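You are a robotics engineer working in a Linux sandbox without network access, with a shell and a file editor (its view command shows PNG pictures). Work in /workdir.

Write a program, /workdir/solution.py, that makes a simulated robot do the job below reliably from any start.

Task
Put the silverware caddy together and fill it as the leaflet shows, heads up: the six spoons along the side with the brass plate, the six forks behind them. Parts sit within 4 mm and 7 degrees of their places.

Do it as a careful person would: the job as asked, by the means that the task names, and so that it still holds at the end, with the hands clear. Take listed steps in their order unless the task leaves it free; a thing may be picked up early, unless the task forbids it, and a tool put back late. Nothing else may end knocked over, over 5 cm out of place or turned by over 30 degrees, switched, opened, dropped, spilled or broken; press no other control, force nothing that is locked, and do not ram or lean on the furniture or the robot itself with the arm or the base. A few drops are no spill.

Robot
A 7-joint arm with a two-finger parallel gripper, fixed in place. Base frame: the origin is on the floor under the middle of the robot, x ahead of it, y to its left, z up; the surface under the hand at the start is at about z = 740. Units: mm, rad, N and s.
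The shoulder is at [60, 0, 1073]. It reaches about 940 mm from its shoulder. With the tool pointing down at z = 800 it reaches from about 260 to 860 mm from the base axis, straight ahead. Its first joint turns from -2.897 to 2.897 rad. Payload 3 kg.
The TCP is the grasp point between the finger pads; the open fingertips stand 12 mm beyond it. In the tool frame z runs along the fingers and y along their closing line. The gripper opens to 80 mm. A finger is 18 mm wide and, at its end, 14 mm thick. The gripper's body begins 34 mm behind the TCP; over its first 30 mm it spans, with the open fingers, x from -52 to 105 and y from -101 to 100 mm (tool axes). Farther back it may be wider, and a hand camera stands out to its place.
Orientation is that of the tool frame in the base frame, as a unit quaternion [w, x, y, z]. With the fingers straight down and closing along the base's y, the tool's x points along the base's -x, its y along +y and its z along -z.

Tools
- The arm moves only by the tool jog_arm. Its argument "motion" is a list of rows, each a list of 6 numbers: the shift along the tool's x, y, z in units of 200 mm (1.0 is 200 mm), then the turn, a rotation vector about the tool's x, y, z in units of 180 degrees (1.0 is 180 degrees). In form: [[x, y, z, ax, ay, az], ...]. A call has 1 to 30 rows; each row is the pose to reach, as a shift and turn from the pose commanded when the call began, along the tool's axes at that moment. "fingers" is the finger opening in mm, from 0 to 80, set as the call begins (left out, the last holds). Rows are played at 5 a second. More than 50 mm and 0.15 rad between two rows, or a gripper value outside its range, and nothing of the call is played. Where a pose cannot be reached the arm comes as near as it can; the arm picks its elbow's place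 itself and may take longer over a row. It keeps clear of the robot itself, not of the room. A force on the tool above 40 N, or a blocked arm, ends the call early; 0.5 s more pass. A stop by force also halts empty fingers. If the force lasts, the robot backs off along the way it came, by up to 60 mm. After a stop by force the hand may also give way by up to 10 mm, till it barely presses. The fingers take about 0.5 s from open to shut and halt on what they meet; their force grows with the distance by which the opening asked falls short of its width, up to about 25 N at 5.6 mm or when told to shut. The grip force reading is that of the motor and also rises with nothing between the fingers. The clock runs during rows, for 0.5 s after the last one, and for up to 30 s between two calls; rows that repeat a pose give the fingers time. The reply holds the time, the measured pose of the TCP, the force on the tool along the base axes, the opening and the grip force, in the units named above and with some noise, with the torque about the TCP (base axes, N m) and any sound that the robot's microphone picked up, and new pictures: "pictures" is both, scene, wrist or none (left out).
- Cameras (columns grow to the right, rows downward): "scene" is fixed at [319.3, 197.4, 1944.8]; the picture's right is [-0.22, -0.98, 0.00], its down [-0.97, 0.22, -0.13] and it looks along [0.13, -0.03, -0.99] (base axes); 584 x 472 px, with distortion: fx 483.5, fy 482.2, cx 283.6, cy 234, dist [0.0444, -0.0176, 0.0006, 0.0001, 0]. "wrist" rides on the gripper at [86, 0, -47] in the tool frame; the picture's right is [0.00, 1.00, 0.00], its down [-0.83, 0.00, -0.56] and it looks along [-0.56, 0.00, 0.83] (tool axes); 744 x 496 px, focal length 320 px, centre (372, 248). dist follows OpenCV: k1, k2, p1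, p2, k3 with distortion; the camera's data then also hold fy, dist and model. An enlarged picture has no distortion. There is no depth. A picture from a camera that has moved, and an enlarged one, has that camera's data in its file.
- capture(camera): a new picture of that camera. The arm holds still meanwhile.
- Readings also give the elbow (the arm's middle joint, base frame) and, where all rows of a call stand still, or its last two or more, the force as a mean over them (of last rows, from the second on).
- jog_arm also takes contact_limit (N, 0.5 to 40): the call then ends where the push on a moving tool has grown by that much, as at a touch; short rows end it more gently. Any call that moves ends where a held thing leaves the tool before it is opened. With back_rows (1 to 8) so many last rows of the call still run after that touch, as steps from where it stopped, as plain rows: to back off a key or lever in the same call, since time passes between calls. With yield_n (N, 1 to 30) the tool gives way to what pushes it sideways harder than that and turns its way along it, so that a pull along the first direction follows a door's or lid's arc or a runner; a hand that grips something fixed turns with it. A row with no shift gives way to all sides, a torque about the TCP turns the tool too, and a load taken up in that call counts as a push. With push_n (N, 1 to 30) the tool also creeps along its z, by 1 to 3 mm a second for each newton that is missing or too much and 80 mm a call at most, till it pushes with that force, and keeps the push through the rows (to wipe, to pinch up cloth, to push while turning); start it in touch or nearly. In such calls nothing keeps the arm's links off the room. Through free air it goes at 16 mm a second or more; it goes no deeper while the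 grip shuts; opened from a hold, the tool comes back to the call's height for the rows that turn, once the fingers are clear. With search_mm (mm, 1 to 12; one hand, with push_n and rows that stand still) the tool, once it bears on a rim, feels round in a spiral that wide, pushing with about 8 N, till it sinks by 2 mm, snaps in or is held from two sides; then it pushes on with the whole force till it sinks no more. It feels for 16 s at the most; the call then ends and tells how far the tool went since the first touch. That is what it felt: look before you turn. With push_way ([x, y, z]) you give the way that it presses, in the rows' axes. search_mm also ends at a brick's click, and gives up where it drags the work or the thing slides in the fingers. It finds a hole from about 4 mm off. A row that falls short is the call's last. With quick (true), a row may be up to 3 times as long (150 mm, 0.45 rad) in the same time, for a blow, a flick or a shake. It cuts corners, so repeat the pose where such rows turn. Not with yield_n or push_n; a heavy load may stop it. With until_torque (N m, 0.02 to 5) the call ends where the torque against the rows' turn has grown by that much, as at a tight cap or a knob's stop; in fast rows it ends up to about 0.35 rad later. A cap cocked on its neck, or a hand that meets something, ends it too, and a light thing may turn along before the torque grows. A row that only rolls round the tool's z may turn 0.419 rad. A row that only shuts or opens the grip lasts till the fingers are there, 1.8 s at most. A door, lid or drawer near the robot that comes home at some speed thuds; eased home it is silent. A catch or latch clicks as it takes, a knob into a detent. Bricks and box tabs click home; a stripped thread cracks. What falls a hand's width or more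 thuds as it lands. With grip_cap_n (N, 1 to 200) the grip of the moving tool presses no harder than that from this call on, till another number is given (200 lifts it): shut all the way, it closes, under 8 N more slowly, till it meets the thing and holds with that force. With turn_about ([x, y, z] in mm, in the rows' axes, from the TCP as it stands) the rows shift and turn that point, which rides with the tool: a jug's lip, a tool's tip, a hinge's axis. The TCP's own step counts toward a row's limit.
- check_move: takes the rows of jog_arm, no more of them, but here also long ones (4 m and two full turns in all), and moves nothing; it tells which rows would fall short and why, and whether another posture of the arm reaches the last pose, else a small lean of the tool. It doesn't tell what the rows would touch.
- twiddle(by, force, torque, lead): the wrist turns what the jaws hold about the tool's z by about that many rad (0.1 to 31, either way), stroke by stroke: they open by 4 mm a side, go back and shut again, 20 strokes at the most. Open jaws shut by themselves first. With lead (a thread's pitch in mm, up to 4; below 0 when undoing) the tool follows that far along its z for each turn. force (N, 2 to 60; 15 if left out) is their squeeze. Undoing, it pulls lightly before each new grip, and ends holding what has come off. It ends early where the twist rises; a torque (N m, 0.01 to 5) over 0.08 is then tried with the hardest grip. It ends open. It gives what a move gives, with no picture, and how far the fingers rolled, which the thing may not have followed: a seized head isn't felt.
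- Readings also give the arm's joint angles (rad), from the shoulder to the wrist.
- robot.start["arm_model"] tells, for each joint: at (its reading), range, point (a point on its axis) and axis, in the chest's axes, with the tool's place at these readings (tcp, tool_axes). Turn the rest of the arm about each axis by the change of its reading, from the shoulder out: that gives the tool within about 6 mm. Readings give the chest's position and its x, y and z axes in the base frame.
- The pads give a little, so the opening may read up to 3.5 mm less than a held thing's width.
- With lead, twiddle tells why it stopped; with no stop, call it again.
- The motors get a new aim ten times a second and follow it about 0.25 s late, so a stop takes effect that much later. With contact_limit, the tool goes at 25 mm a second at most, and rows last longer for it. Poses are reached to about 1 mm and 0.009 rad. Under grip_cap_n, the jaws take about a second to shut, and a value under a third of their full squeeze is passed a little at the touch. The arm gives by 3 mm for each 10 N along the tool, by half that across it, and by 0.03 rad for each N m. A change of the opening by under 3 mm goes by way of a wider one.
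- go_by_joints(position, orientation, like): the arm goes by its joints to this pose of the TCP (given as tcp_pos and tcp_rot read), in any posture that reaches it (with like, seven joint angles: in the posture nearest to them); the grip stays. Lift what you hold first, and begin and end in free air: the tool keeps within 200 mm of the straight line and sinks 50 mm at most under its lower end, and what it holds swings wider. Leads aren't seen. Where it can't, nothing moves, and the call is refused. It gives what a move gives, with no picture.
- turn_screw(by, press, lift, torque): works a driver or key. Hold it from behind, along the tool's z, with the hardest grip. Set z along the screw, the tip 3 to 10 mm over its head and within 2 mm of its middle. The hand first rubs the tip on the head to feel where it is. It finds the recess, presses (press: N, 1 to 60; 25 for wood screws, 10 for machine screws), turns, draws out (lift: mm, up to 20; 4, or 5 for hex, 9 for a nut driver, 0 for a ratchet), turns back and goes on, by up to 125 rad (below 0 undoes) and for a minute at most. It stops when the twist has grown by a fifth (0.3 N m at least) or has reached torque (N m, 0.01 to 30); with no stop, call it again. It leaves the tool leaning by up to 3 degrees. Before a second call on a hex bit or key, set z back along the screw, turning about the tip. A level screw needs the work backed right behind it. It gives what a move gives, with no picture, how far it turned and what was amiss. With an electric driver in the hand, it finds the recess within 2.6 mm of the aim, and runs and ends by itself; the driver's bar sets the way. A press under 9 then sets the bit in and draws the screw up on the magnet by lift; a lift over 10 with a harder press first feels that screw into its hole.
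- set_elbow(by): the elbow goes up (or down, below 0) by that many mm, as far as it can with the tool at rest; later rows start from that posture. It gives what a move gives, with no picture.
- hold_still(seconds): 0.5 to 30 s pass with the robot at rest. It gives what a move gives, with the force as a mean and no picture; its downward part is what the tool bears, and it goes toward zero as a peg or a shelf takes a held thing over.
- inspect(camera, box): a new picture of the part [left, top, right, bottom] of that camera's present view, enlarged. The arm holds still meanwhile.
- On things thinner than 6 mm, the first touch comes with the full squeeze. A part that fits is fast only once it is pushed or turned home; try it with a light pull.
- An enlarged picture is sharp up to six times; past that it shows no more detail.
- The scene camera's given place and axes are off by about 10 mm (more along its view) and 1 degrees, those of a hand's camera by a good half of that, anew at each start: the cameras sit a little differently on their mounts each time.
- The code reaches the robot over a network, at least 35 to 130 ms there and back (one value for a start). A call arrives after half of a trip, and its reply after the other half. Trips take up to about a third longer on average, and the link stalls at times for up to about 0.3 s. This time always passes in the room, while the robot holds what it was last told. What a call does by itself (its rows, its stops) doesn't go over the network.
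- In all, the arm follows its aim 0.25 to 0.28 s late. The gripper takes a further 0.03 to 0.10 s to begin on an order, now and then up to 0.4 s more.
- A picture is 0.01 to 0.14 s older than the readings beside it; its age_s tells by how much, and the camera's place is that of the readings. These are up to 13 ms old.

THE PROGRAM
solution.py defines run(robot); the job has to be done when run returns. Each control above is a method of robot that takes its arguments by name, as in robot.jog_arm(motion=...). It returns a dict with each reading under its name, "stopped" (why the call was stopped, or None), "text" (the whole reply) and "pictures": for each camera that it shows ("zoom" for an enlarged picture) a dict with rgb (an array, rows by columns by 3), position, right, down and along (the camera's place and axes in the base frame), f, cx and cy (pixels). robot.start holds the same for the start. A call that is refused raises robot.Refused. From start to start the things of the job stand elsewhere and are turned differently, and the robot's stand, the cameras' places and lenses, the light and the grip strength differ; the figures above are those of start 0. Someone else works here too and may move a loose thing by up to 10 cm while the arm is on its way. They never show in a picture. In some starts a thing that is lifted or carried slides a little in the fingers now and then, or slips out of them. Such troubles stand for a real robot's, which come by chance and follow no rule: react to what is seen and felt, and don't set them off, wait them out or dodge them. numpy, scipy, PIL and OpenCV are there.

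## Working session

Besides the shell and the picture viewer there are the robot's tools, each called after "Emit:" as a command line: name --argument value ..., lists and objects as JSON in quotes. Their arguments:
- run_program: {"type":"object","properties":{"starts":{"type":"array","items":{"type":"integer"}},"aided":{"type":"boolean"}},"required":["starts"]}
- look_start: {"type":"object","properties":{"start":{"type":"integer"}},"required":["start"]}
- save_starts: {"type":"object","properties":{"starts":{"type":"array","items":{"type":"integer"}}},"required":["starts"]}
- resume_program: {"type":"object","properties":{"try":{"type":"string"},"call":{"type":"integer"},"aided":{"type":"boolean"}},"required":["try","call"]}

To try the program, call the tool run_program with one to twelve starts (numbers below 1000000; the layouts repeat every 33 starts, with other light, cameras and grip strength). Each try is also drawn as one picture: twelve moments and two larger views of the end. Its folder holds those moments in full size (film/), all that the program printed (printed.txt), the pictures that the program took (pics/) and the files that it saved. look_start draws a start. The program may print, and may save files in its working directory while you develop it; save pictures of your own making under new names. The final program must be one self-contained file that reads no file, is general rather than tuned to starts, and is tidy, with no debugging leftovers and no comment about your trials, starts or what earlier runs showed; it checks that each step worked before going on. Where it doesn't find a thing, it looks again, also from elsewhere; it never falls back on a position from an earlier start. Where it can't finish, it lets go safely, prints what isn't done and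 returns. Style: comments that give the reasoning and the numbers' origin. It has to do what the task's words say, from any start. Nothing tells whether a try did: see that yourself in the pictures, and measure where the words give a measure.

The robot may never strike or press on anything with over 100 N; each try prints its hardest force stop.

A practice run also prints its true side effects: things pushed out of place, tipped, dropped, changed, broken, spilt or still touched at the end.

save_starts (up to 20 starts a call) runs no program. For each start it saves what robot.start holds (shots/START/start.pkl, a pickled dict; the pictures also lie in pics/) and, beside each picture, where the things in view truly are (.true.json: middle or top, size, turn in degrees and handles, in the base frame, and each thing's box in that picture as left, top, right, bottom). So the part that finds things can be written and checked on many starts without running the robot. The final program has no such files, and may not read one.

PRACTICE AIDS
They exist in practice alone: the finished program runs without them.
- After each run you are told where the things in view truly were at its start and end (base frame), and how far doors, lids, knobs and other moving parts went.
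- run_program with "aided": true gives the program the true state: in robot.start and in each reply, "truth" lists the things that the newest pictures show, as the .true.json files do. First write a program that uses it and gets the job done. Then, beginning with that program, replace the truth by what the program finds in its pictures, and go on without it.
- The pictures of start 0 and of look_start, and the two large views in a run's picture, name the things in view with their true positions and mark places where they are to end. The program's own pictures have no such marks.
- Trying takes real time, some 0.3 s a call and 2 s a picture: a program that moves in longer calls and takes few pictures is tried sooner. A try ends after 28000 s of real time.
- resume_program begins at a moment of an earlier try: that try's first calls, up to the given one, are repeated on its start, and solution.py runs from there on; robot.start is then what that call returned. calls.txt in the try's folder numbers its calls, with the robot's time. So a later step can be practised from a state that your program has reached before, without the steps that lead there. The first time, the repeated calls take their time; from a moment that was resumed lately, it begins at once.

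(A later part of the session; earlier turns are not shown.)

View /workdir/start0/pics/000_scene.png

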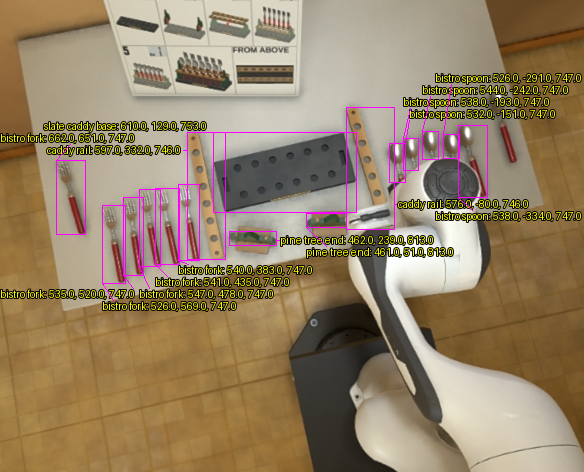

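View /workdir/start0/pics/000_wrist.png

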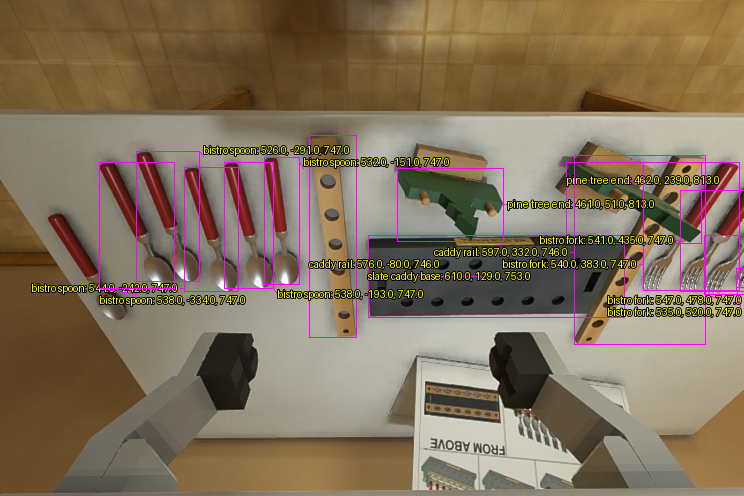

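```bash
cd /workdir; cat dev/list.py; python3 dev/list.py 0 1 2 3 4 5 6 7 8 9 10 11 | cut -c1-330; ls runs/004_start0/pics runs/005_start0/pics runs/006_start0/pics
```

```text
import json,sys,pickle,numpy as np
for s in sys.argv[1:]:
    th={}
    for c in('scene','wrist'):
        for t in json.load(open(f'shots/{s}/pics/000_{c}.true.json'))['things']:
            th[(t['name'],tuple(t['centre']))]=t
    d=pickle.load(open(f'shots/{s}/start.pkl','rb'))
    print('== start',s,'tcp',d['tcp_pos'],d['tcp_rot'],'cam',d['pictures']['scene']['position'], d['pictures']['scene']['f'], d['pictures']['wrist']['f'], d['chest position'])
    b=[t for t in th.values() if 'base' in t['name']]
    if b:
        b=b[0]; a=np.radians(b['yaw']); R=np.array([[np.cos(a),np.sin(a)],[-np.sin(a),np.cos(a)]])
    for k,t in sorted(th.items()):
        rel=R@(np.array(t['centre'][:2])-b['centre'][:2]) if b else [0,0]
        print('  ',t['name'],t['centre'],t['size'],t['yaw'],t['tilt'],t['foot_top_z'],'rel',np.round(rel), 'r',round(np.hypot(t['centre'][0]-60,t['centre'][1])), {k:v for k,v in t.items() if k not in('name','centre','size','yaw','tilt','foot_top_z','box')} or '')
== start 0 tcp [407.2, -34.9, 1048.2] [0.0, 0.001, 1.0, 0.0] cam [ 319.3  197.4 1944.8] 483.5 320.4 [-0.1, 0.1, 1073.2]
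   bistro fork [526.0, 569.0, 747.0] [24.0, 15.0, 190.0] -89.0 90 [740.0, 755.0] rel [-441.  -76.] r 735 
   bistro fork [535.0, 520.0, 747.0] [24.0, 15.0, 190.0] -92.0 90 [740.0, 755.0] rel [-392.  -68.] r 704 
   bistro fork [540.0, 383.0, 747.0] [24.0, 15.0, 190.0] -91.0 90 [740.0, 755.0] rel [-255.  -66.] r 614 
   bistro fork [541.0, 435.0, 747.0] [24.0, 15.0, 190.0] -89.0 90 [740.0, 755.0] rel [-307.  -64.] r 649 
   bistro fork [547.0, 478.0, 747.0] [24.0, 15.0, 190.0] -90.0 90 [740.0, 755.0] rel [-350.  -57.] r 682 
   bistro fork [662.0, 651.0, 747.0] [24.0, 15.0, 190.0] -84.0 90 [740.0, 755.0] rel [-521.   61.] r 887 
   bistro spoon [526.0, -291.0, 747.0] [35.0, 15.0, 185.0] -90.0 90 [740.0, 755.0] rel [418. -91.] r 549 
   bistro spoon [532.0, -151.0, 747.0] [35.0, 15.0, 185.0] -92.0 90 [740.0, 755.0] rel [279. -83.] r 496 
   bistro spoon [538.0, -334.0, 747.0] [35.0, 15.0, 185.0] -89.0 90 [740.0, 755.0] rel [462. -80.] r 583 
   bistro spoon [538.0, -193.0, 747.0] [35.0, 15.0, 185.0] -89.0 90 [740.0, 755.0] rel [321. -78.] r 515 
   bistro spoon [544.0, -242.0, 747.0] [35.0, 15.0, 185.0] -90.0 90 [740.0, 755.0] rel [370. -72.] r 541 
   caddy rail [576.0, -80.0, 746.0] [320.0, 30.0, 12.0] 2.0 0 [740.0, 752.0] rel [208. -38.] r 522 
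   caddy rail [597.0, 332.0, 746.0] [320.0, 30.0, 12.0] 0.0 0 [740.0, 752.0] rel [-203.   -9.] r 631 
   pine tree end [461.0, 51.0, 813.0] [112.0, 12.0, 136.0] -100.0 0 [745.0, 881.0] rel [  75. -150.] r 404 
   pine tree end [462.0, 239.0, 813.0] [112.0, 12.0, 136.0] -109.0 0 [745.0, 881.0] rel [-113. -146.] r 468 
   slate caddy base [610.0, 129.0, 753.0] [330.0, 124.0, 26.0] -89.0 0 [740.0, 766.0] rel [0. 0.] r 565 
== start 1 tcp [418.9, 324.5, 1006.1] [0.0, 0.0, 1.0, 0.0] cam [ 126.8 -110.2 2192.6] 622.1 320.4 [0.2, -0.1, 1073.1]
   bistro fork [41.0, 758.0, 747.0] [24.0, 15.0, 190.0] -41.0 90 [740.0, 755.0] rel [-553.  -72.] r 758 
   bistro fork [85.0, 680.0, 747.0] [24.0, 15.0, 190.0] -43.0 90 [740.0, 755.0] rel [-467.  -96.] r 680 
   bistro fork [116.0, 640.0, 747.0] [24.0, 15.0, 190.0] -46.0 90 [740.0, 755.0] rel [-416. -103.] r 642 
   bistro fork [155.0, 619.0, 747.0] [24.0, 15.0, 190.0] -45.0 90 [740.0, 755.0] rel [-374.  -90.] r 626 
   bistro fork [182.0, 582.0, 747.0] [24.0, 15.0, 190.0] -45.0 90 [740.0, 755.0] rel [-329.  -97.] r 595 
   bistro fork [227.0, 557.0, 747.0] [24.0, 15.0, 190.0] -47.0 90 [740.0, 755.0] rel [-279.  -83.] r 581 
   bistro spoon [614.0, 201.0, 747.0] [35.0, 15.0, 185.0] -45.0 90 [740.0, 755.0] rel [246. -61.] r 589 
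   bistro spoon [623.0, 138.0, 747.0] [35.0, 15.0, 185.0] -43.0 90 [740.0, 755.0] rel [297. -99.] r 580 
   bistro spoon [662.0, 108.0, 747.0] [35.0, 15.0, 185.0] -45.0 90 [740.0, 755.0] rel [346. -93.] r 612 
   bistro spoon [688.0, 64.0, 747.0] [35.0, 15.0, 185.0] -46.0 90 [740.0, 755.0] rel [ 395. -105.] r 631 
   bistro spoon [723.0, 39.0, 747.0] [35.0, 15.0, 185.0] -43.0 90 [740.0, 755.0] rel [438. -98.] r 664 
   caddy rail [295.0, 544.0, 746.0] [320.0, 30.0, 12.0] 45.0 0 [740.0, 752.0] rel [-222.  -44.] r 593 
   caddy rail [593.0, 251.0, 746.0] [320.0, 30.0, 12.0] 45.0 0 [740.0, 752.0] rel [196. -40.] r 589 
   pine tree end [307.0, 408.0, 813.0] [112.0, 12.0, 136.0] -50.0 0 [745.0, 881.0] rel [-117. -132.] r 477 
   pine tree end [395.0, 299.0, 813.0] [112.0, 12.0, 136.0] -28.0 0 [745.0, 881.0] rel [  22. -146.] r 449 
   slate caddy base [483.0, 418.0, 753.0] [330.0, 124.0, 26.0] -45.0 0 [740.0, 766.0] rel [0. 0.] r 595 
== start 2 tcp [-6.6, 405.0, 1042.5] [0.0, 0.0, 1.0, 0.0] cam [ 611.    46.5 1859.8] 394.0 320.4 [0.1, -0.1, 1073.1]
   bistro fork [99.0, 808.0, 747.0] [24.0, 15.0, 190.0] -40.0 90 [740.0, 755.0] rel [-517. -141.] r 809 
   bistro fork [156.0, 751.0, 747.0] [24.0, 15.0, 190.0] -43.0 90 [740.0, 755.0] rel [-437. -140.] r 757 
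   bistro fork [193.0, 719.0, 747.0] [24.0, 15.0, 190.0] -47.0 90 [740.0, 755.0] rel [-388. -135.] r 731 
   bistro fork [225.0, 689.0, 747.0] [24.0, 15.0, 190.0] -45.0 90 [740.0, 755.0] rel [-344. -133.] r 708 
   bistro fork [280.0, 681.0, 747.0] [24.0, 15.0, 190.0] -44.0 90 [740.0, 755.0] rel [-300.  -99.] r 716 
   bistro fork [295.0, 628.0, 747.0] [24.0, 15.0, 190.0] -49.0 90 [740.0, 755.0] rel [-252. -125.] r 671 
   bistro spoon [656.0, 234.0, 747.0] [35.0, 15.0, 185.0] -46.0 90 [740.0, 755.0] rel [ 282. -139.] r 640 
   bistro spoon [694.0, 209.0, 747.0] [35.0, 15.0, 185.0] -43.0 90 [740.0, 755.0] rel [ 327. -129.] r 668 
   bistro spoon [733.0, 179.0, 747.0] [35.0, 15.0, 185.0] -45.0 90 [740.0, 755.0] rel [ 376. -122.] r 696 
   bistro spoon [759.0, 135.0, 747.0] [35.0, 15.0, 185.0] -46.0 90 [740.0, 755.0] rel [ 425. -134.] r 712 
   bistro spoon [793.0, 110.0, 747.0] [35.0, 15.0, 185.0] -43.0 90 [740.0, 755.0] rel [ 467. -127.] r 741 
   caddy rail [353.0, 616.0, 746.0] [320.0, 30.0, 12.0] 45.0 0 [740.0, 752.0] rel [-203.  -92.] r 682 
   caddy rail [673.0, 344.0, 746.0] [320.0, 30.0, 12.0] 48.0 0 [740.0, 752.0] rel [215. -51.] r 703 
   pine tree end [429.0, 474.0, 813.0] [112.0, 12.0, 136.0] -78.0 0 [745.0, 881.0] rel [ -48. -136.] r 601 
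   pine tree end [482.0, 344.0, 813.0] [112.0, 12.0, 136.0] -73.0 0 [745.0, 881.0] rel [  82. -188.] r 544 
   slate caddy base [560.0, 534.0, 753.0] [330.0, 124.0, 26.0] -46.0 0 [740.0, 766.0] rel [0. 0.] r 732 
== start 3 tcp [260.1, 462.9, 1035.3] [0.0, 0.0, 1.0, 0.0] cam [ -12.   411.9 2246.1] 640.9 320.4 [0.1, 0.2, 1072.9]
   bistro fork [26.0, 807.0, 747.0] [24.0, 15.0, 190.0] -26.0 90 [740.0, 755.0] rel [-545.  -90.] r 808 
   bistro fork [115.0, 774.0, 747.0] [24.0, 15.0, 190.0] -45.0 90 [740.0, 755.0] rel [-458.  -53.] r 776 
   bistro fork [116.0, 711.0, 747.0] [24.0, 15.0, 190.0] -46.0 90 [740.0, 755.0] rel [-414.  -99.] r 713 
   bistro fork [155.0, 689.0, 747.0] [24.0, 15.0, 190.0] -45.0 90 [740.0, 755.0] rel [-370.  -88.] r 696 
   bistro fork [181.0, 655.0, 747.0] [24.0, 15.0, 190.0] -43.0 90 [740.0, 755.0] rel [-328.  -95.] r 666 
   bistro fork [236.0, 625.0, 747.0] [24.0, 15.0, 190.0] -44.0 90 [740.0, 755.0] rel [-267.  -80.] r 649 
   bistro spoon [589.0, 235.0, 747.0] [35.0, 15.0, 185.0] -46.0 90 [740.0, 755.0] rel [ 257. -124.] r 579 
   bistro spoon [623.0, 209.0, 747.0] [35.0, 15.0, 185.0] -43.0 90 [740.0, 755.0] rel [ 299. -120.] r 601 
   bistro spoon [662.0, 179.0, 747.0] [35.0, 15.0, 185.0] -45.0 90 [740.0, 755.0] rel [ 348. -115.] r 628 
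   bistro spoon [688.0, 135.0, 747.0] [35.0, 15.0, 185.0] -46.0 90 [740.0, 755.0] rel [ 397. -130.] r 642 
   bistro spoon [723.0, 110.0, 747.0] [35.0, 15.0, 185.0] -43.0 90 [740.0, 755.0] rel [ 440. -124.] r 672 
   caddy rail [308.0, 630.0, 746.0] [320.0, 30.0, 12.0] 45.0 0 [740.0, 752.0] rel [-218.  -27.] r 677 
   caddy rail [602.0, 326.0, 746.0] [320.0, 30.0, 12.0] 44.0 0 [740.0, 752.0] rel [204. -49.] r 632 
   pine tree end [313.0, 489.0, 813.0] [112.0, 12.0, 136.0] -17.0 0 [745.0, 881.0] rel [-118. -127.] r 551 
   pine tree end [470.0, 346.0, 813.0] [112.0, 12.0, 136.0] -35.0 0 [745.0, 881.0] rel [  94. -124.] r 536 
   slate caddy base [486.0, 501.0, 753.0] [330.0, 124.0, 26.0] -43.0 0 [740.0, 766.0] rel [0. 0.] r 658 
== start 4 tcp [485.1, -7.2, 1019.4] [0.0, 0.0, 1.0, 0.0] cam [ 399.7   60.3 1898.5] 432.2 320.4 [0.0, 0.2, 1072.8]
   bistro fork [103.0, 692.0, 747.0] [24.0, 15.0, 190.0] -43.0 90 [740.0, 755.0] rel [-451. -156.] r 693 
   bistro fork [118.0, 811.0, 747.0] [24.0, 15.0, 190.0] -47.0 90 [740.0, 755.0] rel [-525.  -61.] r 813 
   bistro fork [152.0, 676.0, 747.0] [24.0, 15.0, 190.0] -46.0 90 [740.0, 755.0] rel [-405. -132.] r 682 
   bistro fork [190.0, 654.0, 747.0] [24.0, 15.0, 190.0] -45.0 90 [740.0, 755.0] rel [-363. -121.] r 667 
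   bistro fork [216.0, 620.0, 747.0] [24.0, 15.0, 190.0] -43.0 90 [740.0, 755.0] rel [-320. -127.] r 639 
   bistro fork [246.0, 585.0, 747.0] [24.0, 15.0, 190.0] -43.0 90 [740.0, 755.0] rel [-274. -130.] r 614 
   bistro spoon [619.0, 207.0, 747.0] [35.0, 15.0, 185.0] -40.0 90 [740.0, 755.0] rel [ 257. -134.] r 596 
   bistro spoon [658.0, 174.0, 747.0] [35.0, 15.0, 185.0] -43.0 90 [740.0, 755.0] rel [ 308. -129.] r 623 
   bistro spoon [697.0, 143.0, 747.0] [35.0, 15.0, 185.0] -45.0 90 [740.0, 755.0] rel [ 357. -124.] r 653 
   bistro spoon [724.0, 100.0, 747.0] [35.0, 15.0, 185.0] -46.0 90 [740.0, 755.0] rel [ 407. -135.] r 671 
   bistro spoon [758.0, 74.0, 747.0] [35.0, 15.0, 185.0] -43.0 90 [740.0, 755.0] rel [ 449. -129.] r 702 
   caddy rail [329.0, 586.0, 746.0] [320.0, 30.0, 12.0] 45.0 0 [740.0, 752.0] rel [-216.  -71.] r 645 
   caddy rail [635.0, 307.0, 746.0] [320.0, 30.0, 12.0] 46.0 0 [740.0, 752.0] rel [197. -52.] r 652 
   pine tree end [323.0, 457.0, 813.0] [112.0, 12.0, 136.0] -58.0 0 [745.0, 881.0] rel [-129. -166.] r 527 
   pine tree end [487.0, 289.0, 813.0] [112.0, 12.0, 136.0] -52.0 0 [745.0, 881.0] rel [ 105. -169.] r 516 
   slate caddy base [532.0, 483.0, 753.0] [330.0, 124.0, 26.0] -45.0 0 [740.0, 766.0] rel [0. 0.] r 675 
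== start 5 tcp [66.2, 437.7, 1027.8] [0.0, 0.0, 1.0, 0.0] cam [ 287.3  224.7 1908.6] 440.3 320.4 [0.0, -0.1, 1073.2]
   bistro fork [103.0, 792.0, 747.0] [24.0, 15.0, 190.0] -50.0 90 [740.0, 755.0] rel [-498. -175.] r 793 
   bistro fork [156.0, 751.0, 747.0] [24.0, 15.0, 190.0] -43.0 90 [740.0, 755.0] rel [-433. -160.] r 757 
   bistro fork [173.0, 702.0, 747.0] [24.0, 15.0, 190.0] -44.0 90 [740.0, 755.0] rel [-384. -178.] r 711 
   bistro fork [226.0, 689.0, 747.0] [24.0, 15.0, 190.0] -45.0 90 [740.0, 755.0] rel [-341. -145.] r 709 
   bistro fork [251.0, 655.0, 747.0] [24.0, 15.0, 190.0] -43.0 90 [740.0, 755.0] rel [-299. -147.] r 682 
   bistro fork [286.0, 630.0, 747.0] [24.0, 15.0, 190.0] -45.0 90 [740.0, 755.0] rel [-257. -135.] r 669 
   bistro spoon [659.0, 235.0, 747.0] [35.0, 15.0, 185.0] -47.0 90 [740.0, 755.0] rel [284. -94.] r 643 
   bistro spoon [694.0, 209.0, 747.0] [35.0, 15.0, 185.0] -43.0 90 [740.0, 755.0] rel [327. -83.] r 668 
   bistro spoon [733.0, 178.0, 747.0] [35.0, 15.0, 185.0] -45.0 90 [740.0, 755.0] rel [375. -72.] r 696 
   bistro spoon [759.0, 135.0, 747.0] [35.0, 15.0, 185.0] -47.0 90 [740.0, 755.0] rel [425. -79.] r 712 
   bistro spoon [793.0, 109.0, 747.0] [35.0, 15.0, 185.0] -43.0 90 [740.0, 755.0] rel [467. -69.] r 741 
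   caddy rail [352.0, 620.0, 746.0] [320.0, 30.0, 12.0] 45.0 0 [740.0, 752.0] rel [-208.  -90.] r 685 
   caddy rail [667.0, 320.0, 746.0] [320.0, 30.0, 12.0] 46.0 0 [740.0, 752.0] rel [223. -34.] r 686 
   pine tree end [394.0, 492.0, 813.0] [112.0, 12.0, 136.0] -46.0 0 [745.0, 881.0] rel [ -82. -138.] r 595 
   pine tree end [491.0, 366.0, 813.0] [112.0, 12.0, 136.0] -75.0 0 [745.0, 881.0] rel [  77. -142.] r 565 
   slate caddy base [553.0, 515.0, 753.0] [330.0, 124.0, 26.0] -51.0 0 [740.0, 766.0] rel [0. 0.] r 713 
== start 6 tcp [400.5, 87.2, 1018.9] [0.0, 0.0, 1.0, 0.0] cam [-187.9  737.1 1737.2] 429.2 320.4 [-0.0, -0.1, 1073.0]
   bistro fork [14.0, 751.0, 747.0] [24.0, 15.0, 190.0] -43.0 90 [740.0, 755.0] rel [-450.  110.] r 752 
   bistro fork [18.0, 836.0, 747.0] [24.0, 15.0, 190.0] -54.0 90 [740.0, 755.0] rel [-469.  193.] r 837 
   bistro fork [46.0, 711.0, 747.0] [24.0, 15.0, 190.0] -47.0 90 [740.0, 755.0] rel [-408.   81.] r 711 
   bistro fork [72.0, 678.0, 747.0] [24.0, 15.0, 190.0] -45.0 90 [740.0, 755.0] rel [-374.   56.] r 678 
   bistro fork [124.0, 659.0, 747.0] [24.0, 15.0, 190.0] -41.0 90 [740.0, 755.0] rel [-319.   52.] r 662 
   bistro fork [162.0, 624.0, 747.0] [24.0, 15.0, 190.0] -45.0 90 [740.0, 755.0] rel [-273.   29.] r 632 
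   bistro spoon [518.0, 235.0, 747.0] [35.0, 15.0, 185.0] -47.0 90 [740.0, 755.0] rel [ 177. -247.] r 515 
   bistro spoon [552.0, 209.0, 747.0] [35.0, 15.0, 185.0] -43.0 90 [740.0, 755.0] rel [ 217. -262.] r 535 
   bistro spoon [591.0, 178.0, 747.0] [35.0, 15.0, 185.0] -45.0 90 [740.0, 755.0] rel [ 263. -281.] r 560 
   bistro spoon [618.0, 135.0, 747.0] [35.0, 15.0, 185.0] -47.0 90 [740.0, 755.0] rel [ 301. -315.] r 574 
   bistro spoon [652.0, 109.0, 747.0] [35.0, 15.0, 185.0] -43.0 90 [740.0, 755.0] rel [ 340. -331.] r 602 
   caddy rail [223.0, 622.0, 746.0] [320.0, 30.0, 12.0] 45.0 0 [740.0, 752.0] rel [-213.   44.] r 643 
   caddy rail [521.0, 316.0, 746.0] [320.0, 30.0, 12.0] 44.0 0 [740.0, 752.0] rel [ 157. -168.] r 559 
   pine tree end [248.0, 413.0, 813.0] [112.0, 12.0, 136.0] -19.0 0 [745.0, 881.0] rel [-132. -150.] r 454 
   pine tree end [346.0, 324.0, 813.0] [112.0, 12.0, 136.0] -36.0 0 [745.0, 881.0] rel [ -13. -209.] r 432 
   slate caddy base [416.0, 521.0, 753.0] [330.0, 124.0, 26.0] -16.0 0 [740.0, 766.0] rel [0. 0.] r 631 
== start 7 tcp [476.5, 48.0, 1024.4] [0.0, 0.0, 1.0, 0.0] cam [-393.   668.8 1455.5] 507.6 320.4 [-0.1, -0.1, 1073.0]
   bistro fork [114.0, 822.0, 747.0] [24.0, 15.0, 190.0] -29.0 90 [740.0, 755.0] rel [-527.  -50.] r 824 
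   bistro fork [156.0, 751.0, 747.0] [24.0, 15.0, 190.0] -43.0 90 [740.0, 755.0] rel [-448.  -73.] r 757 
   bistro fork [187.0, 711.0, 747.0] [24.0, 15.0, 190.0] -47.0 90 [740.0, 755.0] rel [-398.  -81.] r 722 
   bistro fork [226.0, 689.0, 747.0] [24.0, 15.0, 190.0] -45.0 90 [740.0, 755.0] rel [-354.  -70.] r 709 
   bistro fork [251.0, 655.0, 747.0] [24.0, 15.0, 190.0] -43.0 90 [740.0, 755.0] rel [-313.  -78.] r 682 
   bistro fork [282.0, 616.0, 747.0] [24.0, 15.0, 190.0] -47.0 90 [740.0, 755.0] rel [-263.  -86.] r 655 
   bistro spoon [659.0, 235.0, 747.0] [35.0, 15.0, 185.0] -47.0 90 [740.0, 755.0] rel [ 272. -107.] r 643 
   bistro spoon [694.0, 209.0, 747.0] [35.0, 15.0, 185.0] -43.0 90 [740.0, 755.0] rel [ 316. -102.] r 668 
   bistro spoon [733.0, 178.0, 747.0] [35.0, 15.0, 185.0] -45.0 90 [740.0, 755.0] rel [365. -98.] r 696 
   bistro spoon [759.0, 135.0, 747.0] [35.0, 15.0, 185.0] -47.0 90 [740.0, 755.0] rel [ 414. -112.] r 712 
   bistro spoon [793.0, 109.0, 747.0] [35.0, 15.0, 185.0] -43.0 90 [740.0, 755.0] rel [ 456. -108.] r 741 
   caddy rail [358.0, 624.0, 746.0] [320.0, 30.0, 12.0] 44.0 0 [740.0, 752.0] rel [-213.  -28.] r 692 
   caddy rail [668.0, 333.0, 746.0] [320.0, 30.0, 12.0] 44.0 0 [740.0, 752.0] rel [212. -29.] r 693 
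   pine tree end [363.0, 477.0, 813.0] [112.0, 12.0, 136.0] -60.0 0 [745.0, 881.0] rel [-109. -132.] r 565 
   pine tree end [501.0, 316.0, 813.0] [112.0, 12.0, 136.0] -58.0 0 [745.0, 881.0] rel [ 101. -156.] r 543 
   slate caddy base [533.0, 499.0, 753.0] [330.0, 124.0, 26.0] -43.0 0 [740.0, 766.0] rel [0. 0.] r 688 
== start 8 tcp [91.2, 496.1, 1035.3] [0.0, 0.0, 1.0, 0.0] cam [ 250.3   66.8 2253. ] 615.0 320.4 [0.1, -0.1, 1073.0]
   bistro fork [91.0, 813.0, 747.0] [24.0, 15.0, 190.0] -58.0 90 [740.0, 755.0] rel [-537. -103.] r 814 
   bistro fork [177.0, 770.0, 747.0] [24.0, 15.0, 190.0] -46.0 90 [740.0, 755.0] rel [-446.  -71.] r 779 
   bistro fork [187.0, 711.0, 747.0] [24.0, 15.0, 190.0] -47.0 90 [740.0, 755.0] rel [-397. -105.] r 722 
   bistro fork [226.0, 689.0, 747.0] [24.0, 15.0, 190.0] -45.0 90 [740.0, 755.0] rel [-354.  -92.] r 709 
   bistro fork [251.0, 655.0, 747.0] [24.0, 15.0, 190.0] -43.0 90 [740.0, 755.0] rel [-312.  -97.] r 682 
   bistro fork [275.0, 607.0, 747.0] [24.0, 15.0, 190.0] -50.0 90 [740.0, 755.0] rel [-261. -113.] r 644 
   bistro spoon [651.0, 238.0, 747.0] [35.0, 15.0, 185.0] -46.0 90 [740.0, 755.0] rel [266. -99.] r 637 
   bistro spoon [690.0, 205.0, 747.0] [35.0, 15.0, 185.0] -44.0 90 [740.0, 755.0] rel [316. -94.] r 663 
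   bistro spoon [733.0, 178.0, 747.0] [35.0, 15.0, 185.0] -45.0 90 [740.0, 755.0] rel [366. -82.] r 696 
   bistro spoon [759.0, 135.0, 747.0] [35.0, 15.0, 185.0] -47.0 90 [740.0, 755.0] rel [415. -93.] r 712 
   bistro spoon [793.0, 109.0, 747.0] [35.0, 15.0, 185.0] -43.0 90 [740.0, 755.0] rel [457. -87.] r 741 
   caddy rail [361.0, 611.0, 746.0] [320.0, 30.0, 12.0] 48.0 0 [740.0, 752.0] rel [-204.  -49.] r 681 
   caddy rail [664.0, 322.0, 746.0] [320.0, 30.0, 12.0] 45.0 0 [740.0, 752.0] rel [214. -32.] r 684 
   pine tree end [363.0, 421.0, 813.0] [112.0, 12.0, 136.0] -40.0 0 [745.0, 881.0] rel [ -66. -179.] r 519 
   pine tree end [514.0, 328.0, 813.0] [112.0, 12.0, 136.0] -51.0 0 [745.0, 881.0] rel [ 106. -135.] r 560 
   slate caddy base [538.0, 498.0, 753.0] [330.0, 124.0, 26.0] -46.0 0 [740.0, 766.0] rel [0. 0.] r 690 
== start 9 tcp [347.8, 338.2, 1049.7] [-0.001, 0.0, 1.0, 0.0] cam [1008.6 -239.4 1429.2] 461.9 320.4 [0.0, -0.0, 1073.1]
   bistro fork [50.0, 715.0, 747.0] [24.0, 15.0, 190.0] -43.0 90 [740.0, 755.0] rel [-426. -158.] r 715 
   bistro fork [65.0, 824.0, 747.0] [24.0, 15.0, 190.0] -40.0 90 [740.0, 755.0] rel [-501.  -78.] r 824 
   bistro fork [66.0, 662.0, 747.0] [24.0, 15.0, 190.0] -47.0 90 [740.0, 755.0] rel [-374. -179.] r 662 
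   bistro fork [120.0, 654.0, 747.0] [24.0, 15.0, 190.0] -45.0 90 [740.0, 755.0] rel [-334. -142.] r 657 
   bistro fork [147.0, 623.0, 747.0] [24.0, 15.0, 190.0] -44.0 90 [740.0, 755.0] rel [-293. -141.] r 629 
   bistro fork [179.0, 579.0, 747.0] [24.0, 15.0, 190.0] -43.0 90 [740.0, 755.0] rel [-239. -144.] r 591 
   bistro spoon [553.0, 199.0, 747.0] [35.0, 15.0, 185.0] -47.0 90 [740.0, 755.0] rel [292. -92.] r 532 
   bistro spoon [587.0, 174.0, 747.0] [35.0, 15.0, 185.0] -43.0 90 [740.0, 755.0] rel [333. -82.] r 555 
   bistro spoon [627.0, 143.0, 747.0] [35.0, 15.0, 185.0] -45.0 90 [740.0, 755.0] rel [382. -70.] r 585 
   bistro spoon [653.0, 100.0, 747.0] [35.0, 15.0, 185.0] -47.0 90 [740.0, 755.0] rel [432. -77.] r 601 
   bistro spoon [687.0, 74.0, 747.0] [35.0, 15.0, 185.0] -43.0 90 [740.0, 755.0] rel [473. -67.] r 631 
   caddy rail [258.0, 586.0, 746.0] [320.0, 30.0, 12.0] 45.0 0 [740.0, 752.0] rel [-194.  -78.] r 619 
   caddy rail [556.0, 293.0, 746.0] [320.0, 30.0, 12.0] 49.0 0 [740.0, 752.0] rel [221. -31.] r 576 
   pine tree end [267.0, 453.0, 813.0] [112.0, 12.0, 136.0] -69.0 0 [745.0, 881.0] rel [ -85. -155.] r 498 
   pine tree end [391.0, 292.0, 813.0] [112.0, 12.0, 136.0] -10.0 0 [745.0, 881.0] rel [ 118. -160.] r 441 
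   slate caddy base [441.0, 484.0, 753.0] [330.0, 124.0, 26.0] -51.0 0 [740.0, 766.0] rel [0. 0.] r 616 
== start 10 tcp [17.9, 375.6, 1044.6] [0.0, 0.0, 1.0, 0.0] cam [ 315.1  239.  1946.4] 348.6 320.4 [-0.1, 0.1, 1072.9]
   bistro fork [2.0, 842.0, 747.0] [24.0, 15.0, 190.0] -57.0 90 [740.0, 755.0] rel [-501. -202.] r 844 
   bistro fork [14.0, 751.0, 747.0] [24.0, 15.0, 190.0] -43.0 90 [740.0, 755.0] rel [-422. -247.] r 752 
   bistro fork [46.0, 711.0, 747.0] [24.0, 15.0, 190.0] -47.0 90 [740.0, 755.0] rel [-370. -246.] r 711 
   bistro fork [84.0, 689.0, 747.0] [24.0, 15.0, 190.0] -45.0 90 [740.0, 755.0] rel [-330. -228.] r 689 
   bistro fork [110.0, 655.0, 747.0] [24.0, 15.0, 190.0] -43.0 90 [740.0, 755.0] rel [-287. -228.] r 657 
   bistro fork [133.0, 614.0, 747.0] [24.0, 15.0, 190.0] -47.0 90 [740.0, 755.0] rel [-241. -234.] r 618 
   bistro spoon [518.0, 235.0, 747.0] [35.0, 15.0, 185.0] -47.0 90 [740.0, 755.0] rel [ 294. -155.] r 515 
   bistro spoon [552.0, 209.0, 747.0] [35.0, 15.0, 185.0] -43.0 90 [740.0, 755.0] rel [ 335. -144.] r 535 
   bistro spoon [591.0, 178.0, 747.0] [35.0, 15.0, 185.0] -45.0 90 [740.0, 755.0] rel [ 383. -131.] r 560 
   bistro spoon [618.0, 135.0, 747.0] [35.0, 15.0, 185.0] -47.0 90 [740.0, 755.0] rel [ 434. -135.] r 574 
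   bistro spoon [652.0, 109.0, 747.0] [35.0, 15.0, 185.0] -43.0 90 [740.0, 755.0] rel [ 475. -124.] r 602 
   caddy rail [222.0, 622.0, 746.0] [320.0, 30.0, 12.0] 46.0 0 [740.0, 752.0] rel [-193. -159.] r 643 
   caddy rail [519.0, 313.0, 746.0] [320.0, 30.0, 12.0] 46.0 0 [740.0, 752.0] rel [ 232. -107.] r 556 
   pine tree end [271.0, 523.0, 813.0] [112.0, 12.0, 136.0] -54.0 0 [745.0, 881.0] rel [ -85. -179.] r 564 
   pine tree end [325.0, 381.0, 813.0] [112.0, 12.0, 136.0] -12.0 0 [745.0, 881.0] rel [  61. -221.] r 464 
   slate caddy base [465.0, 563.0, 753.0] [330.0, 124.0, 26.0] -53.0 0 [740.0, 766.0] rel [0. 0.] r 694 
== start 11 tcp [533.0, 41.8, 986.2] [0.0, 0.0, 1.0, 0.0] cam [ 256.2  196.9 1947.2] 460.6 320.4 [-0.0, 0.0, 1073.1]
   bistro fork [37.0, 631.0, 747.0] [24.0, 15.0, 190.0] -43.0 90 [740.0, 755.0] rel [469.  14.] r 631 
   bistro fork [56.0, 752.0, 747.0] [24.0, 15.0, 190.0] -42.0 90 [740.0, 755.0] rel [ 513. -100.] r 752 
   bistro fork [87.0, 611.0, 747.0] [24.0, 15.0, 190.0] -44.0 90 [740.0, 755.0] rel [415.   7.] r 612 
   bistro fork [119.0, 583.0, 747.0] [24.0, 15.0, 190.0] -45.0 90 [740.0, 755.0] rel [374.  15.] r 586 
   bistro fork [145.0, 549.0, 747.0] [24.0, 15.0, 190.0] -43.0 90 [740.0, 755.0] rel [334.  31.] r 556 
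   bistro fork [186.0, 520.0, 747.0] [24.0, 15.0, 190.0] -47.0 90 [740.0, 755.0] rel [284.  36.] r 535 
   bistro spoon [553.0, 129.0, 747.0] [35.0, 15.0, 185.0] -46.0 90 [740.0, 755.0] rel [-229.  191.] r 510 
   bistro spoon [587.0, 103.0, 747.0] [35.0, 15.0, 185.0] -43.0 90 [740.0, 755.0] rel [-272.  197.] r 537 
   bistro spoon [627.0, 72.0, 747.0] [35.0, 15.0, 185.0] -45.0 90 [740.0, 755.0] rel [-322.  203.] r 572 
   bistro spoon [653.0, 29.0, 747.0] [35.0, 15.0, 185.0] -46.0 90 [740.0, 755.0] rel [-366.  228.] r 594 
   bistro spoon [687.0, 3.0, 747.0] [35.0, 15.0, 185.0] -43.0 90 [740.0, 755.0] rel [-408.  233.] r 627 
   caddy rail [310.0, 567.0, 746.0] [320.0, 30.0, 12.0] 45.0 0 [740.0, 752.0] rel [200. -67.] r 620 
   caddy rail [570.0, 224.0, 746.0] [320.0, 30.0, 12.0] 43.0 0 [740.0, 752.0] rel [-196.  100.] r 557 
   pine tree end [252.0, 344.0, 813.0] [112.0, 12.0, 136.0] -59.0 0 [745.0, 881.0] rel [139. 155.] r 394 
   pine tree end [399.0, 244.0, 813.0] [112.0, 12.0, 136.0] -38.0 0 [745.0, 881.0] rel [-38. 168.] r 418 
   slate caddy base [450.0, 409.0, 753.0] [330.0, 124.0, 26.0] 150.0 0 [740.0, 766.0] rel [0. 0.] r 565 
runs/004_start0/pics:
000_scene.json
000_scene.png
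000_wrist.json
000_wrist.png
001_wrist.json
001_wrist.png
002_zoom.json
002_zoom.png
003_zoom.json
003_zoom.png
004_zoom.json
004_zoom.png
005_wrist.json
005_wrist.png
006_zoom.json
006_zoom.png
010_wrist.json
010_wrist.png
011_wrist.json
011_wrist.png
015_wrist.json
015_wrist.png
017_wrist.json
017_wrist.png
018_zoom.json
018_zoom.png
019_wrist.json
019_wrist.png
023_wrist.json
023_wrist.png

runs/005_start0/pics:
000_scene.json
000_scene.png
000_wrist.json
000_wrist.png
006_wrist.json
006_wrist.png
008_wrist.json
008_wrist.png
010_wrist.json
010_wrist.png
011_wrist.json
011_wrist.png
012_scene.json
012_scene.png
012_wrist.json
012_wrist.png
013_wrist.json
013_wrist.png
014_wrist.json
014_wrist.png
015_wrist.json
015_wrist.png
017_wrist.json
017_wrist.png
018_wrist.json
018_wrist.png
019_scene.json
019_scene.png
019_wrist.json
019_wrist.png

runs/006_start0/pics:
000_scene.json
000_scene.png
000_wrist.json
000_wrist.png
009_wrist.json
009_wrist.png
010_wrist.json
010_wrist.png
012_wrist.json
012_wrist.png
013_wrist.json
013_wrist.png
024_wrist.json
024_wrist.png
025_wrist.json
025_wrist.png
027_wrist.json
027_wrist.png
028_wrist.json
028_wrist.png
042_wrist.json
042_wrist.png
043_wrist.json
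043_wrist.png
045_wrist.json
045_wrist.png
046_wrist.json
046_wrist.png
```

```bash
cd /workdir; cat dev/x2.py dev/x3.py dev/mont.py; ls shots/0 shots/0/pics; python3 dev/mont.py 4 0.75 $(for s in 0 1 2 3 4 5 6 7 8 9 10 11; do echo shots/$s/pics/000_scene.png; done)
```

```text
def trial(a,c,name,L,w,back,cap):
    c=np.array(c,float); g=np.array([c[0]+L/2-back,c[1],753.5]); r=L-back
    a.go(g+[0,0,60],down(0),fingers=w+12)
    a.fine(g+[0,0,20],down(0),1)
    a.fine(g,down(0),2)
    a.grip(0,n=10,grip_cap_n=cap)
    end=g-[r,0,0]
    def arc(t0,t1,n,dr=0): return [end+[(r+dr*k/n)*np.cos(t),0,(r+dr*k/n)*np.sin(t)-6.5*np.sin(t)-7*np.sin(t)] for k,t in enumerate(np.radians(np.linspace(t0,t1,n+1)))][1:]
    path(a,arc(0,30,10),pictures='wrist'); a.truth(name,c,90)
    path(a,arc(30,60,10),pictures='wrist'); a.truth(name,c,140)
    path(a,arc(60,90,10),pictures='wrist'); a.truth(name,end+[0,0,95],60)
    path(a,arc(90,0,28),pictures='wrist'); a.truth(name,c,30)
    a.grip(w+12)
    a.go(g+[0,0,60],down(0))
def run(robot):
    a=A(robot)
    a.go([600,569,950],down(0),fingers=36)
    trial(a,[526,570,747],'fork',190,24,32,3)
    trial(a,[541,435,747],'fork',190,24,32,1.5)
    a.go([600,400,1000],down(0))
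    a.go([600,-242,1000],down(0))
    trial(a,[544,-242,747],'spoon',185,31,28,3)
    a.save()
def things(r,name):
    t=r['truth']; t=t['things'] if isinstance(t,dict) else t
    return [x for x in t if name in x['name']]
def aim(target,yaw,pitch,h,off=0):
    # camera h above target's level, optical axis (+off deg) through target
    R=down(yaw,pitch); a=np.radians(34.2+pitch+off); f=np.array([np.cos(np.radians(yaw)),np.sin(np.radians(yaw)),0])
    cam=np.array(target,float)+[0,0,h]-f*h*np.tan(a)
    return cam-R@[86,0,-48],R
def far(a,p,R,**kw):
    p0,R0=pose(a.last)
    ang=np.linalg.norm(Rot.from_matrix(R0.T@R).as_rotvec())
    a.go(p,R,hold=3,**kw)
def run(robot):
    a=A(robot)
    b=things(robot.start,'base')[0]; B=np.array(b['centre'],float); B[2]=766
    yaw=np.degrees(np.arctan2(B[1],B[0]-60))
    yaw=b['yaw']+90
    if np.cos(np.radians(yaw)-np.arctan2(B[1],B[0]))<0: yaw-=180
    f=np.array([np.cos(np.radians(yaw)),np.sin(np.radians(yaw)),0]); l=np.array([-f[1],f[0],0])
    far(a,*aim(B-f*60,yaw,-15,380,-10),pictures='wrist')
    far(a,*aim(B,yaw,-12,260,-10),pictures='wrist')
    far(a,*aim(B,yaw+80,0,260,-12),pictures='both')
    c=a.last['pictures']['scene']; q=np.array(a.last['tcp_pos'])+[0,0,70]-c['position']; u=c['cx']+c['f']*(q@c['right'])/(q@c['along']); v=c['cy']+c['f']*(q@c['down'])/(q@c['along'])
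    try: a.zoom('scene',[max(0,u-105),max(0,v-85),min(584,u+105),min(472,v+85)])
    except Exception as e: print(e)
    far(a,*aim(B,yaw,10,230,-15),pictures='wrist')
    far(a,*aim(B,yaw-80,0,260,-12),pictures='wrist')
    far(a,*aim(B-f*150,yaw,0,250,-10),pictures='wrist')
    far(a,*aim(B-f*90+l*330,yaw,-10,300,-12),pictures='wrist')
    far(a,*aim(B-f*90-l*330,yaw,-10,300,-12),pictures='wrist')
    a.save()
import sys,glob
from PIL import Image, ImageDraw
# usage: mont.py cols scale files...
cols=int(sys.argv[1]); sc=float(sys.argv[2]); fs=sys.argv[3:]
ims=[Image.open(f).convert('RGB') for f in fs]
w=int(max(i.size[0] for i in ims)*sc); h=int(max(i.size[1] for i in ims)*sc)
W=Image.new('RGB',(w*cols,h*((len(ims)+cols-1)//cols)))
for k,(f,i) in enumerate(zip(fs,ims)):
    i=i.resize((int(i.size[0]*sc),int(i.size[1]*sc)),Image.LANCZOS)
    ImageDraw.Draw(i).text((3,3),'/'.join(f.split('/')[-3:]).replace('pics/',''),fill=(0,255,255))
    W.paste(i,((k%cols)*w,(k//cols)*h))
W.save('/workdir/dev/m.png')
shots/0:
pics
start.pkl

shots/0/pics:
000_scene.json
000_scene.png
000_scene.true.json
000_wrist.json
000_wrist.png
000_wrist.true.json
```

View /workdir/dev/m.png

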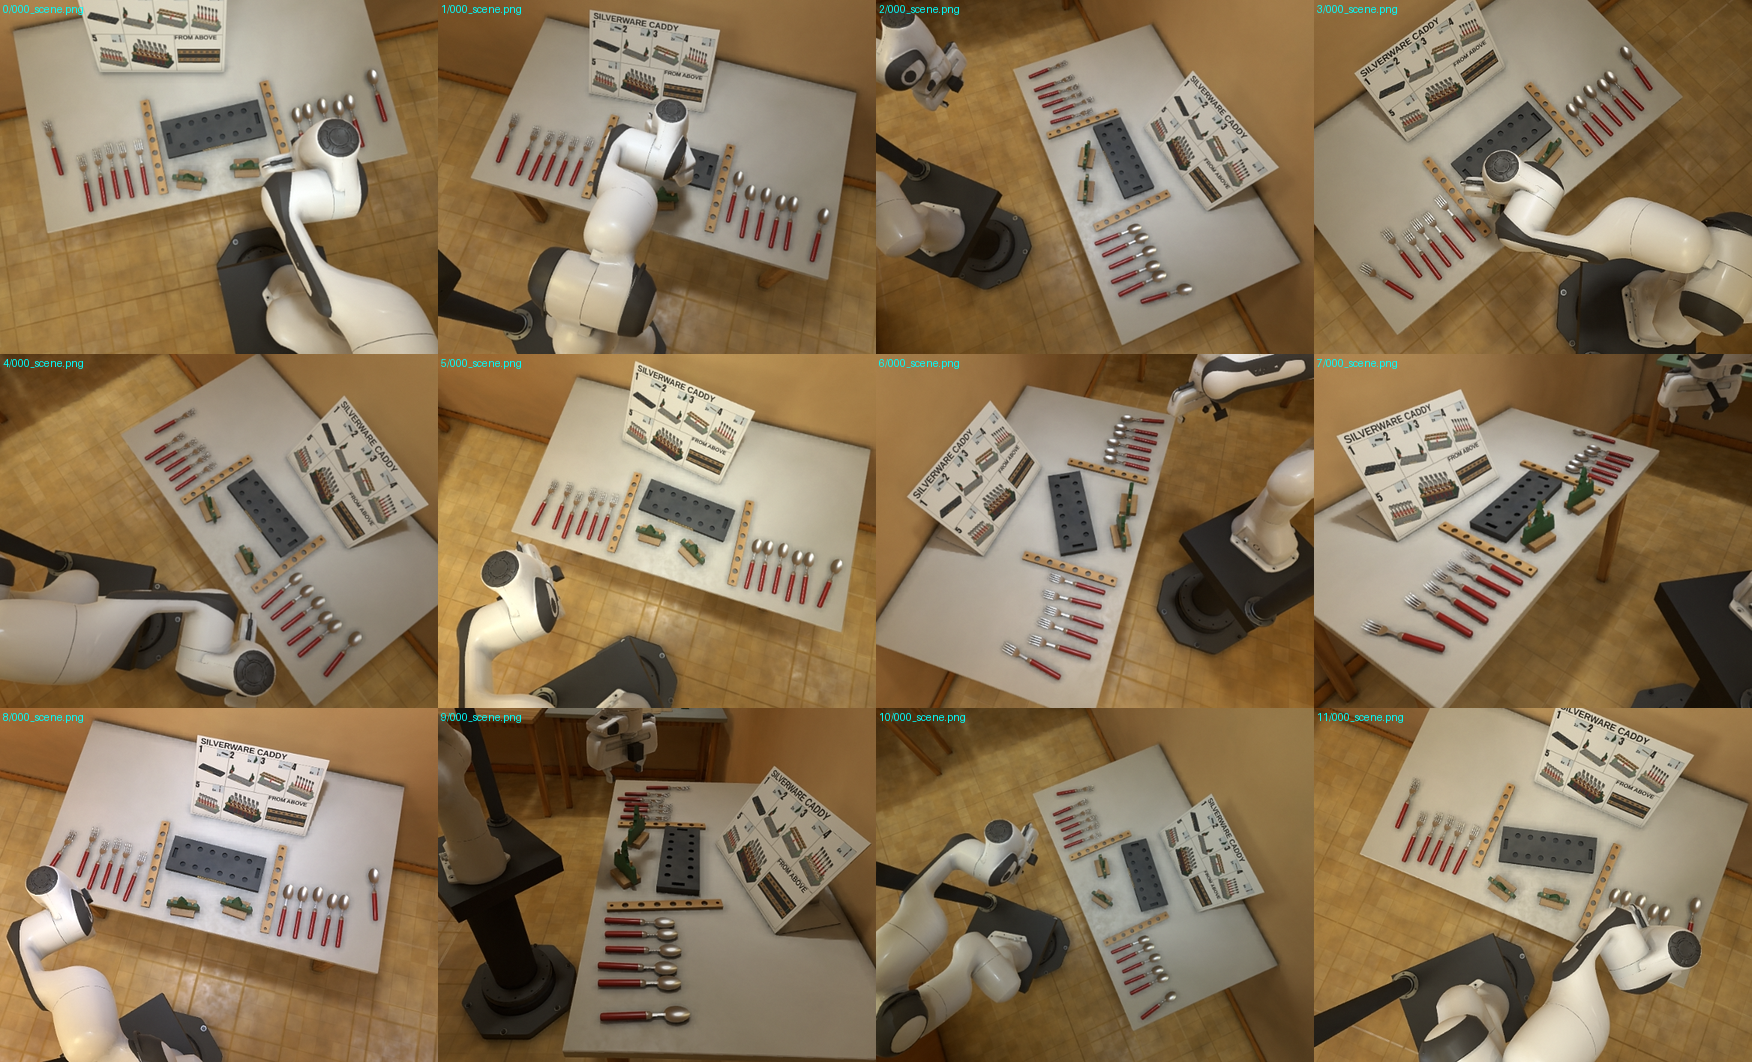

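```bash
cd /workdir; cp dev/m.png dev/scenes.png; python3 dev/mont.py 2 1 runs/004_start0/pics/00{2,3,4,6}_zoom.png runs/004_start0/pics/010_wrist.png runs/004_start0/pics/018_zoom.png; cp dev/m.png dev/m1.png
```

```text
(no output)
```

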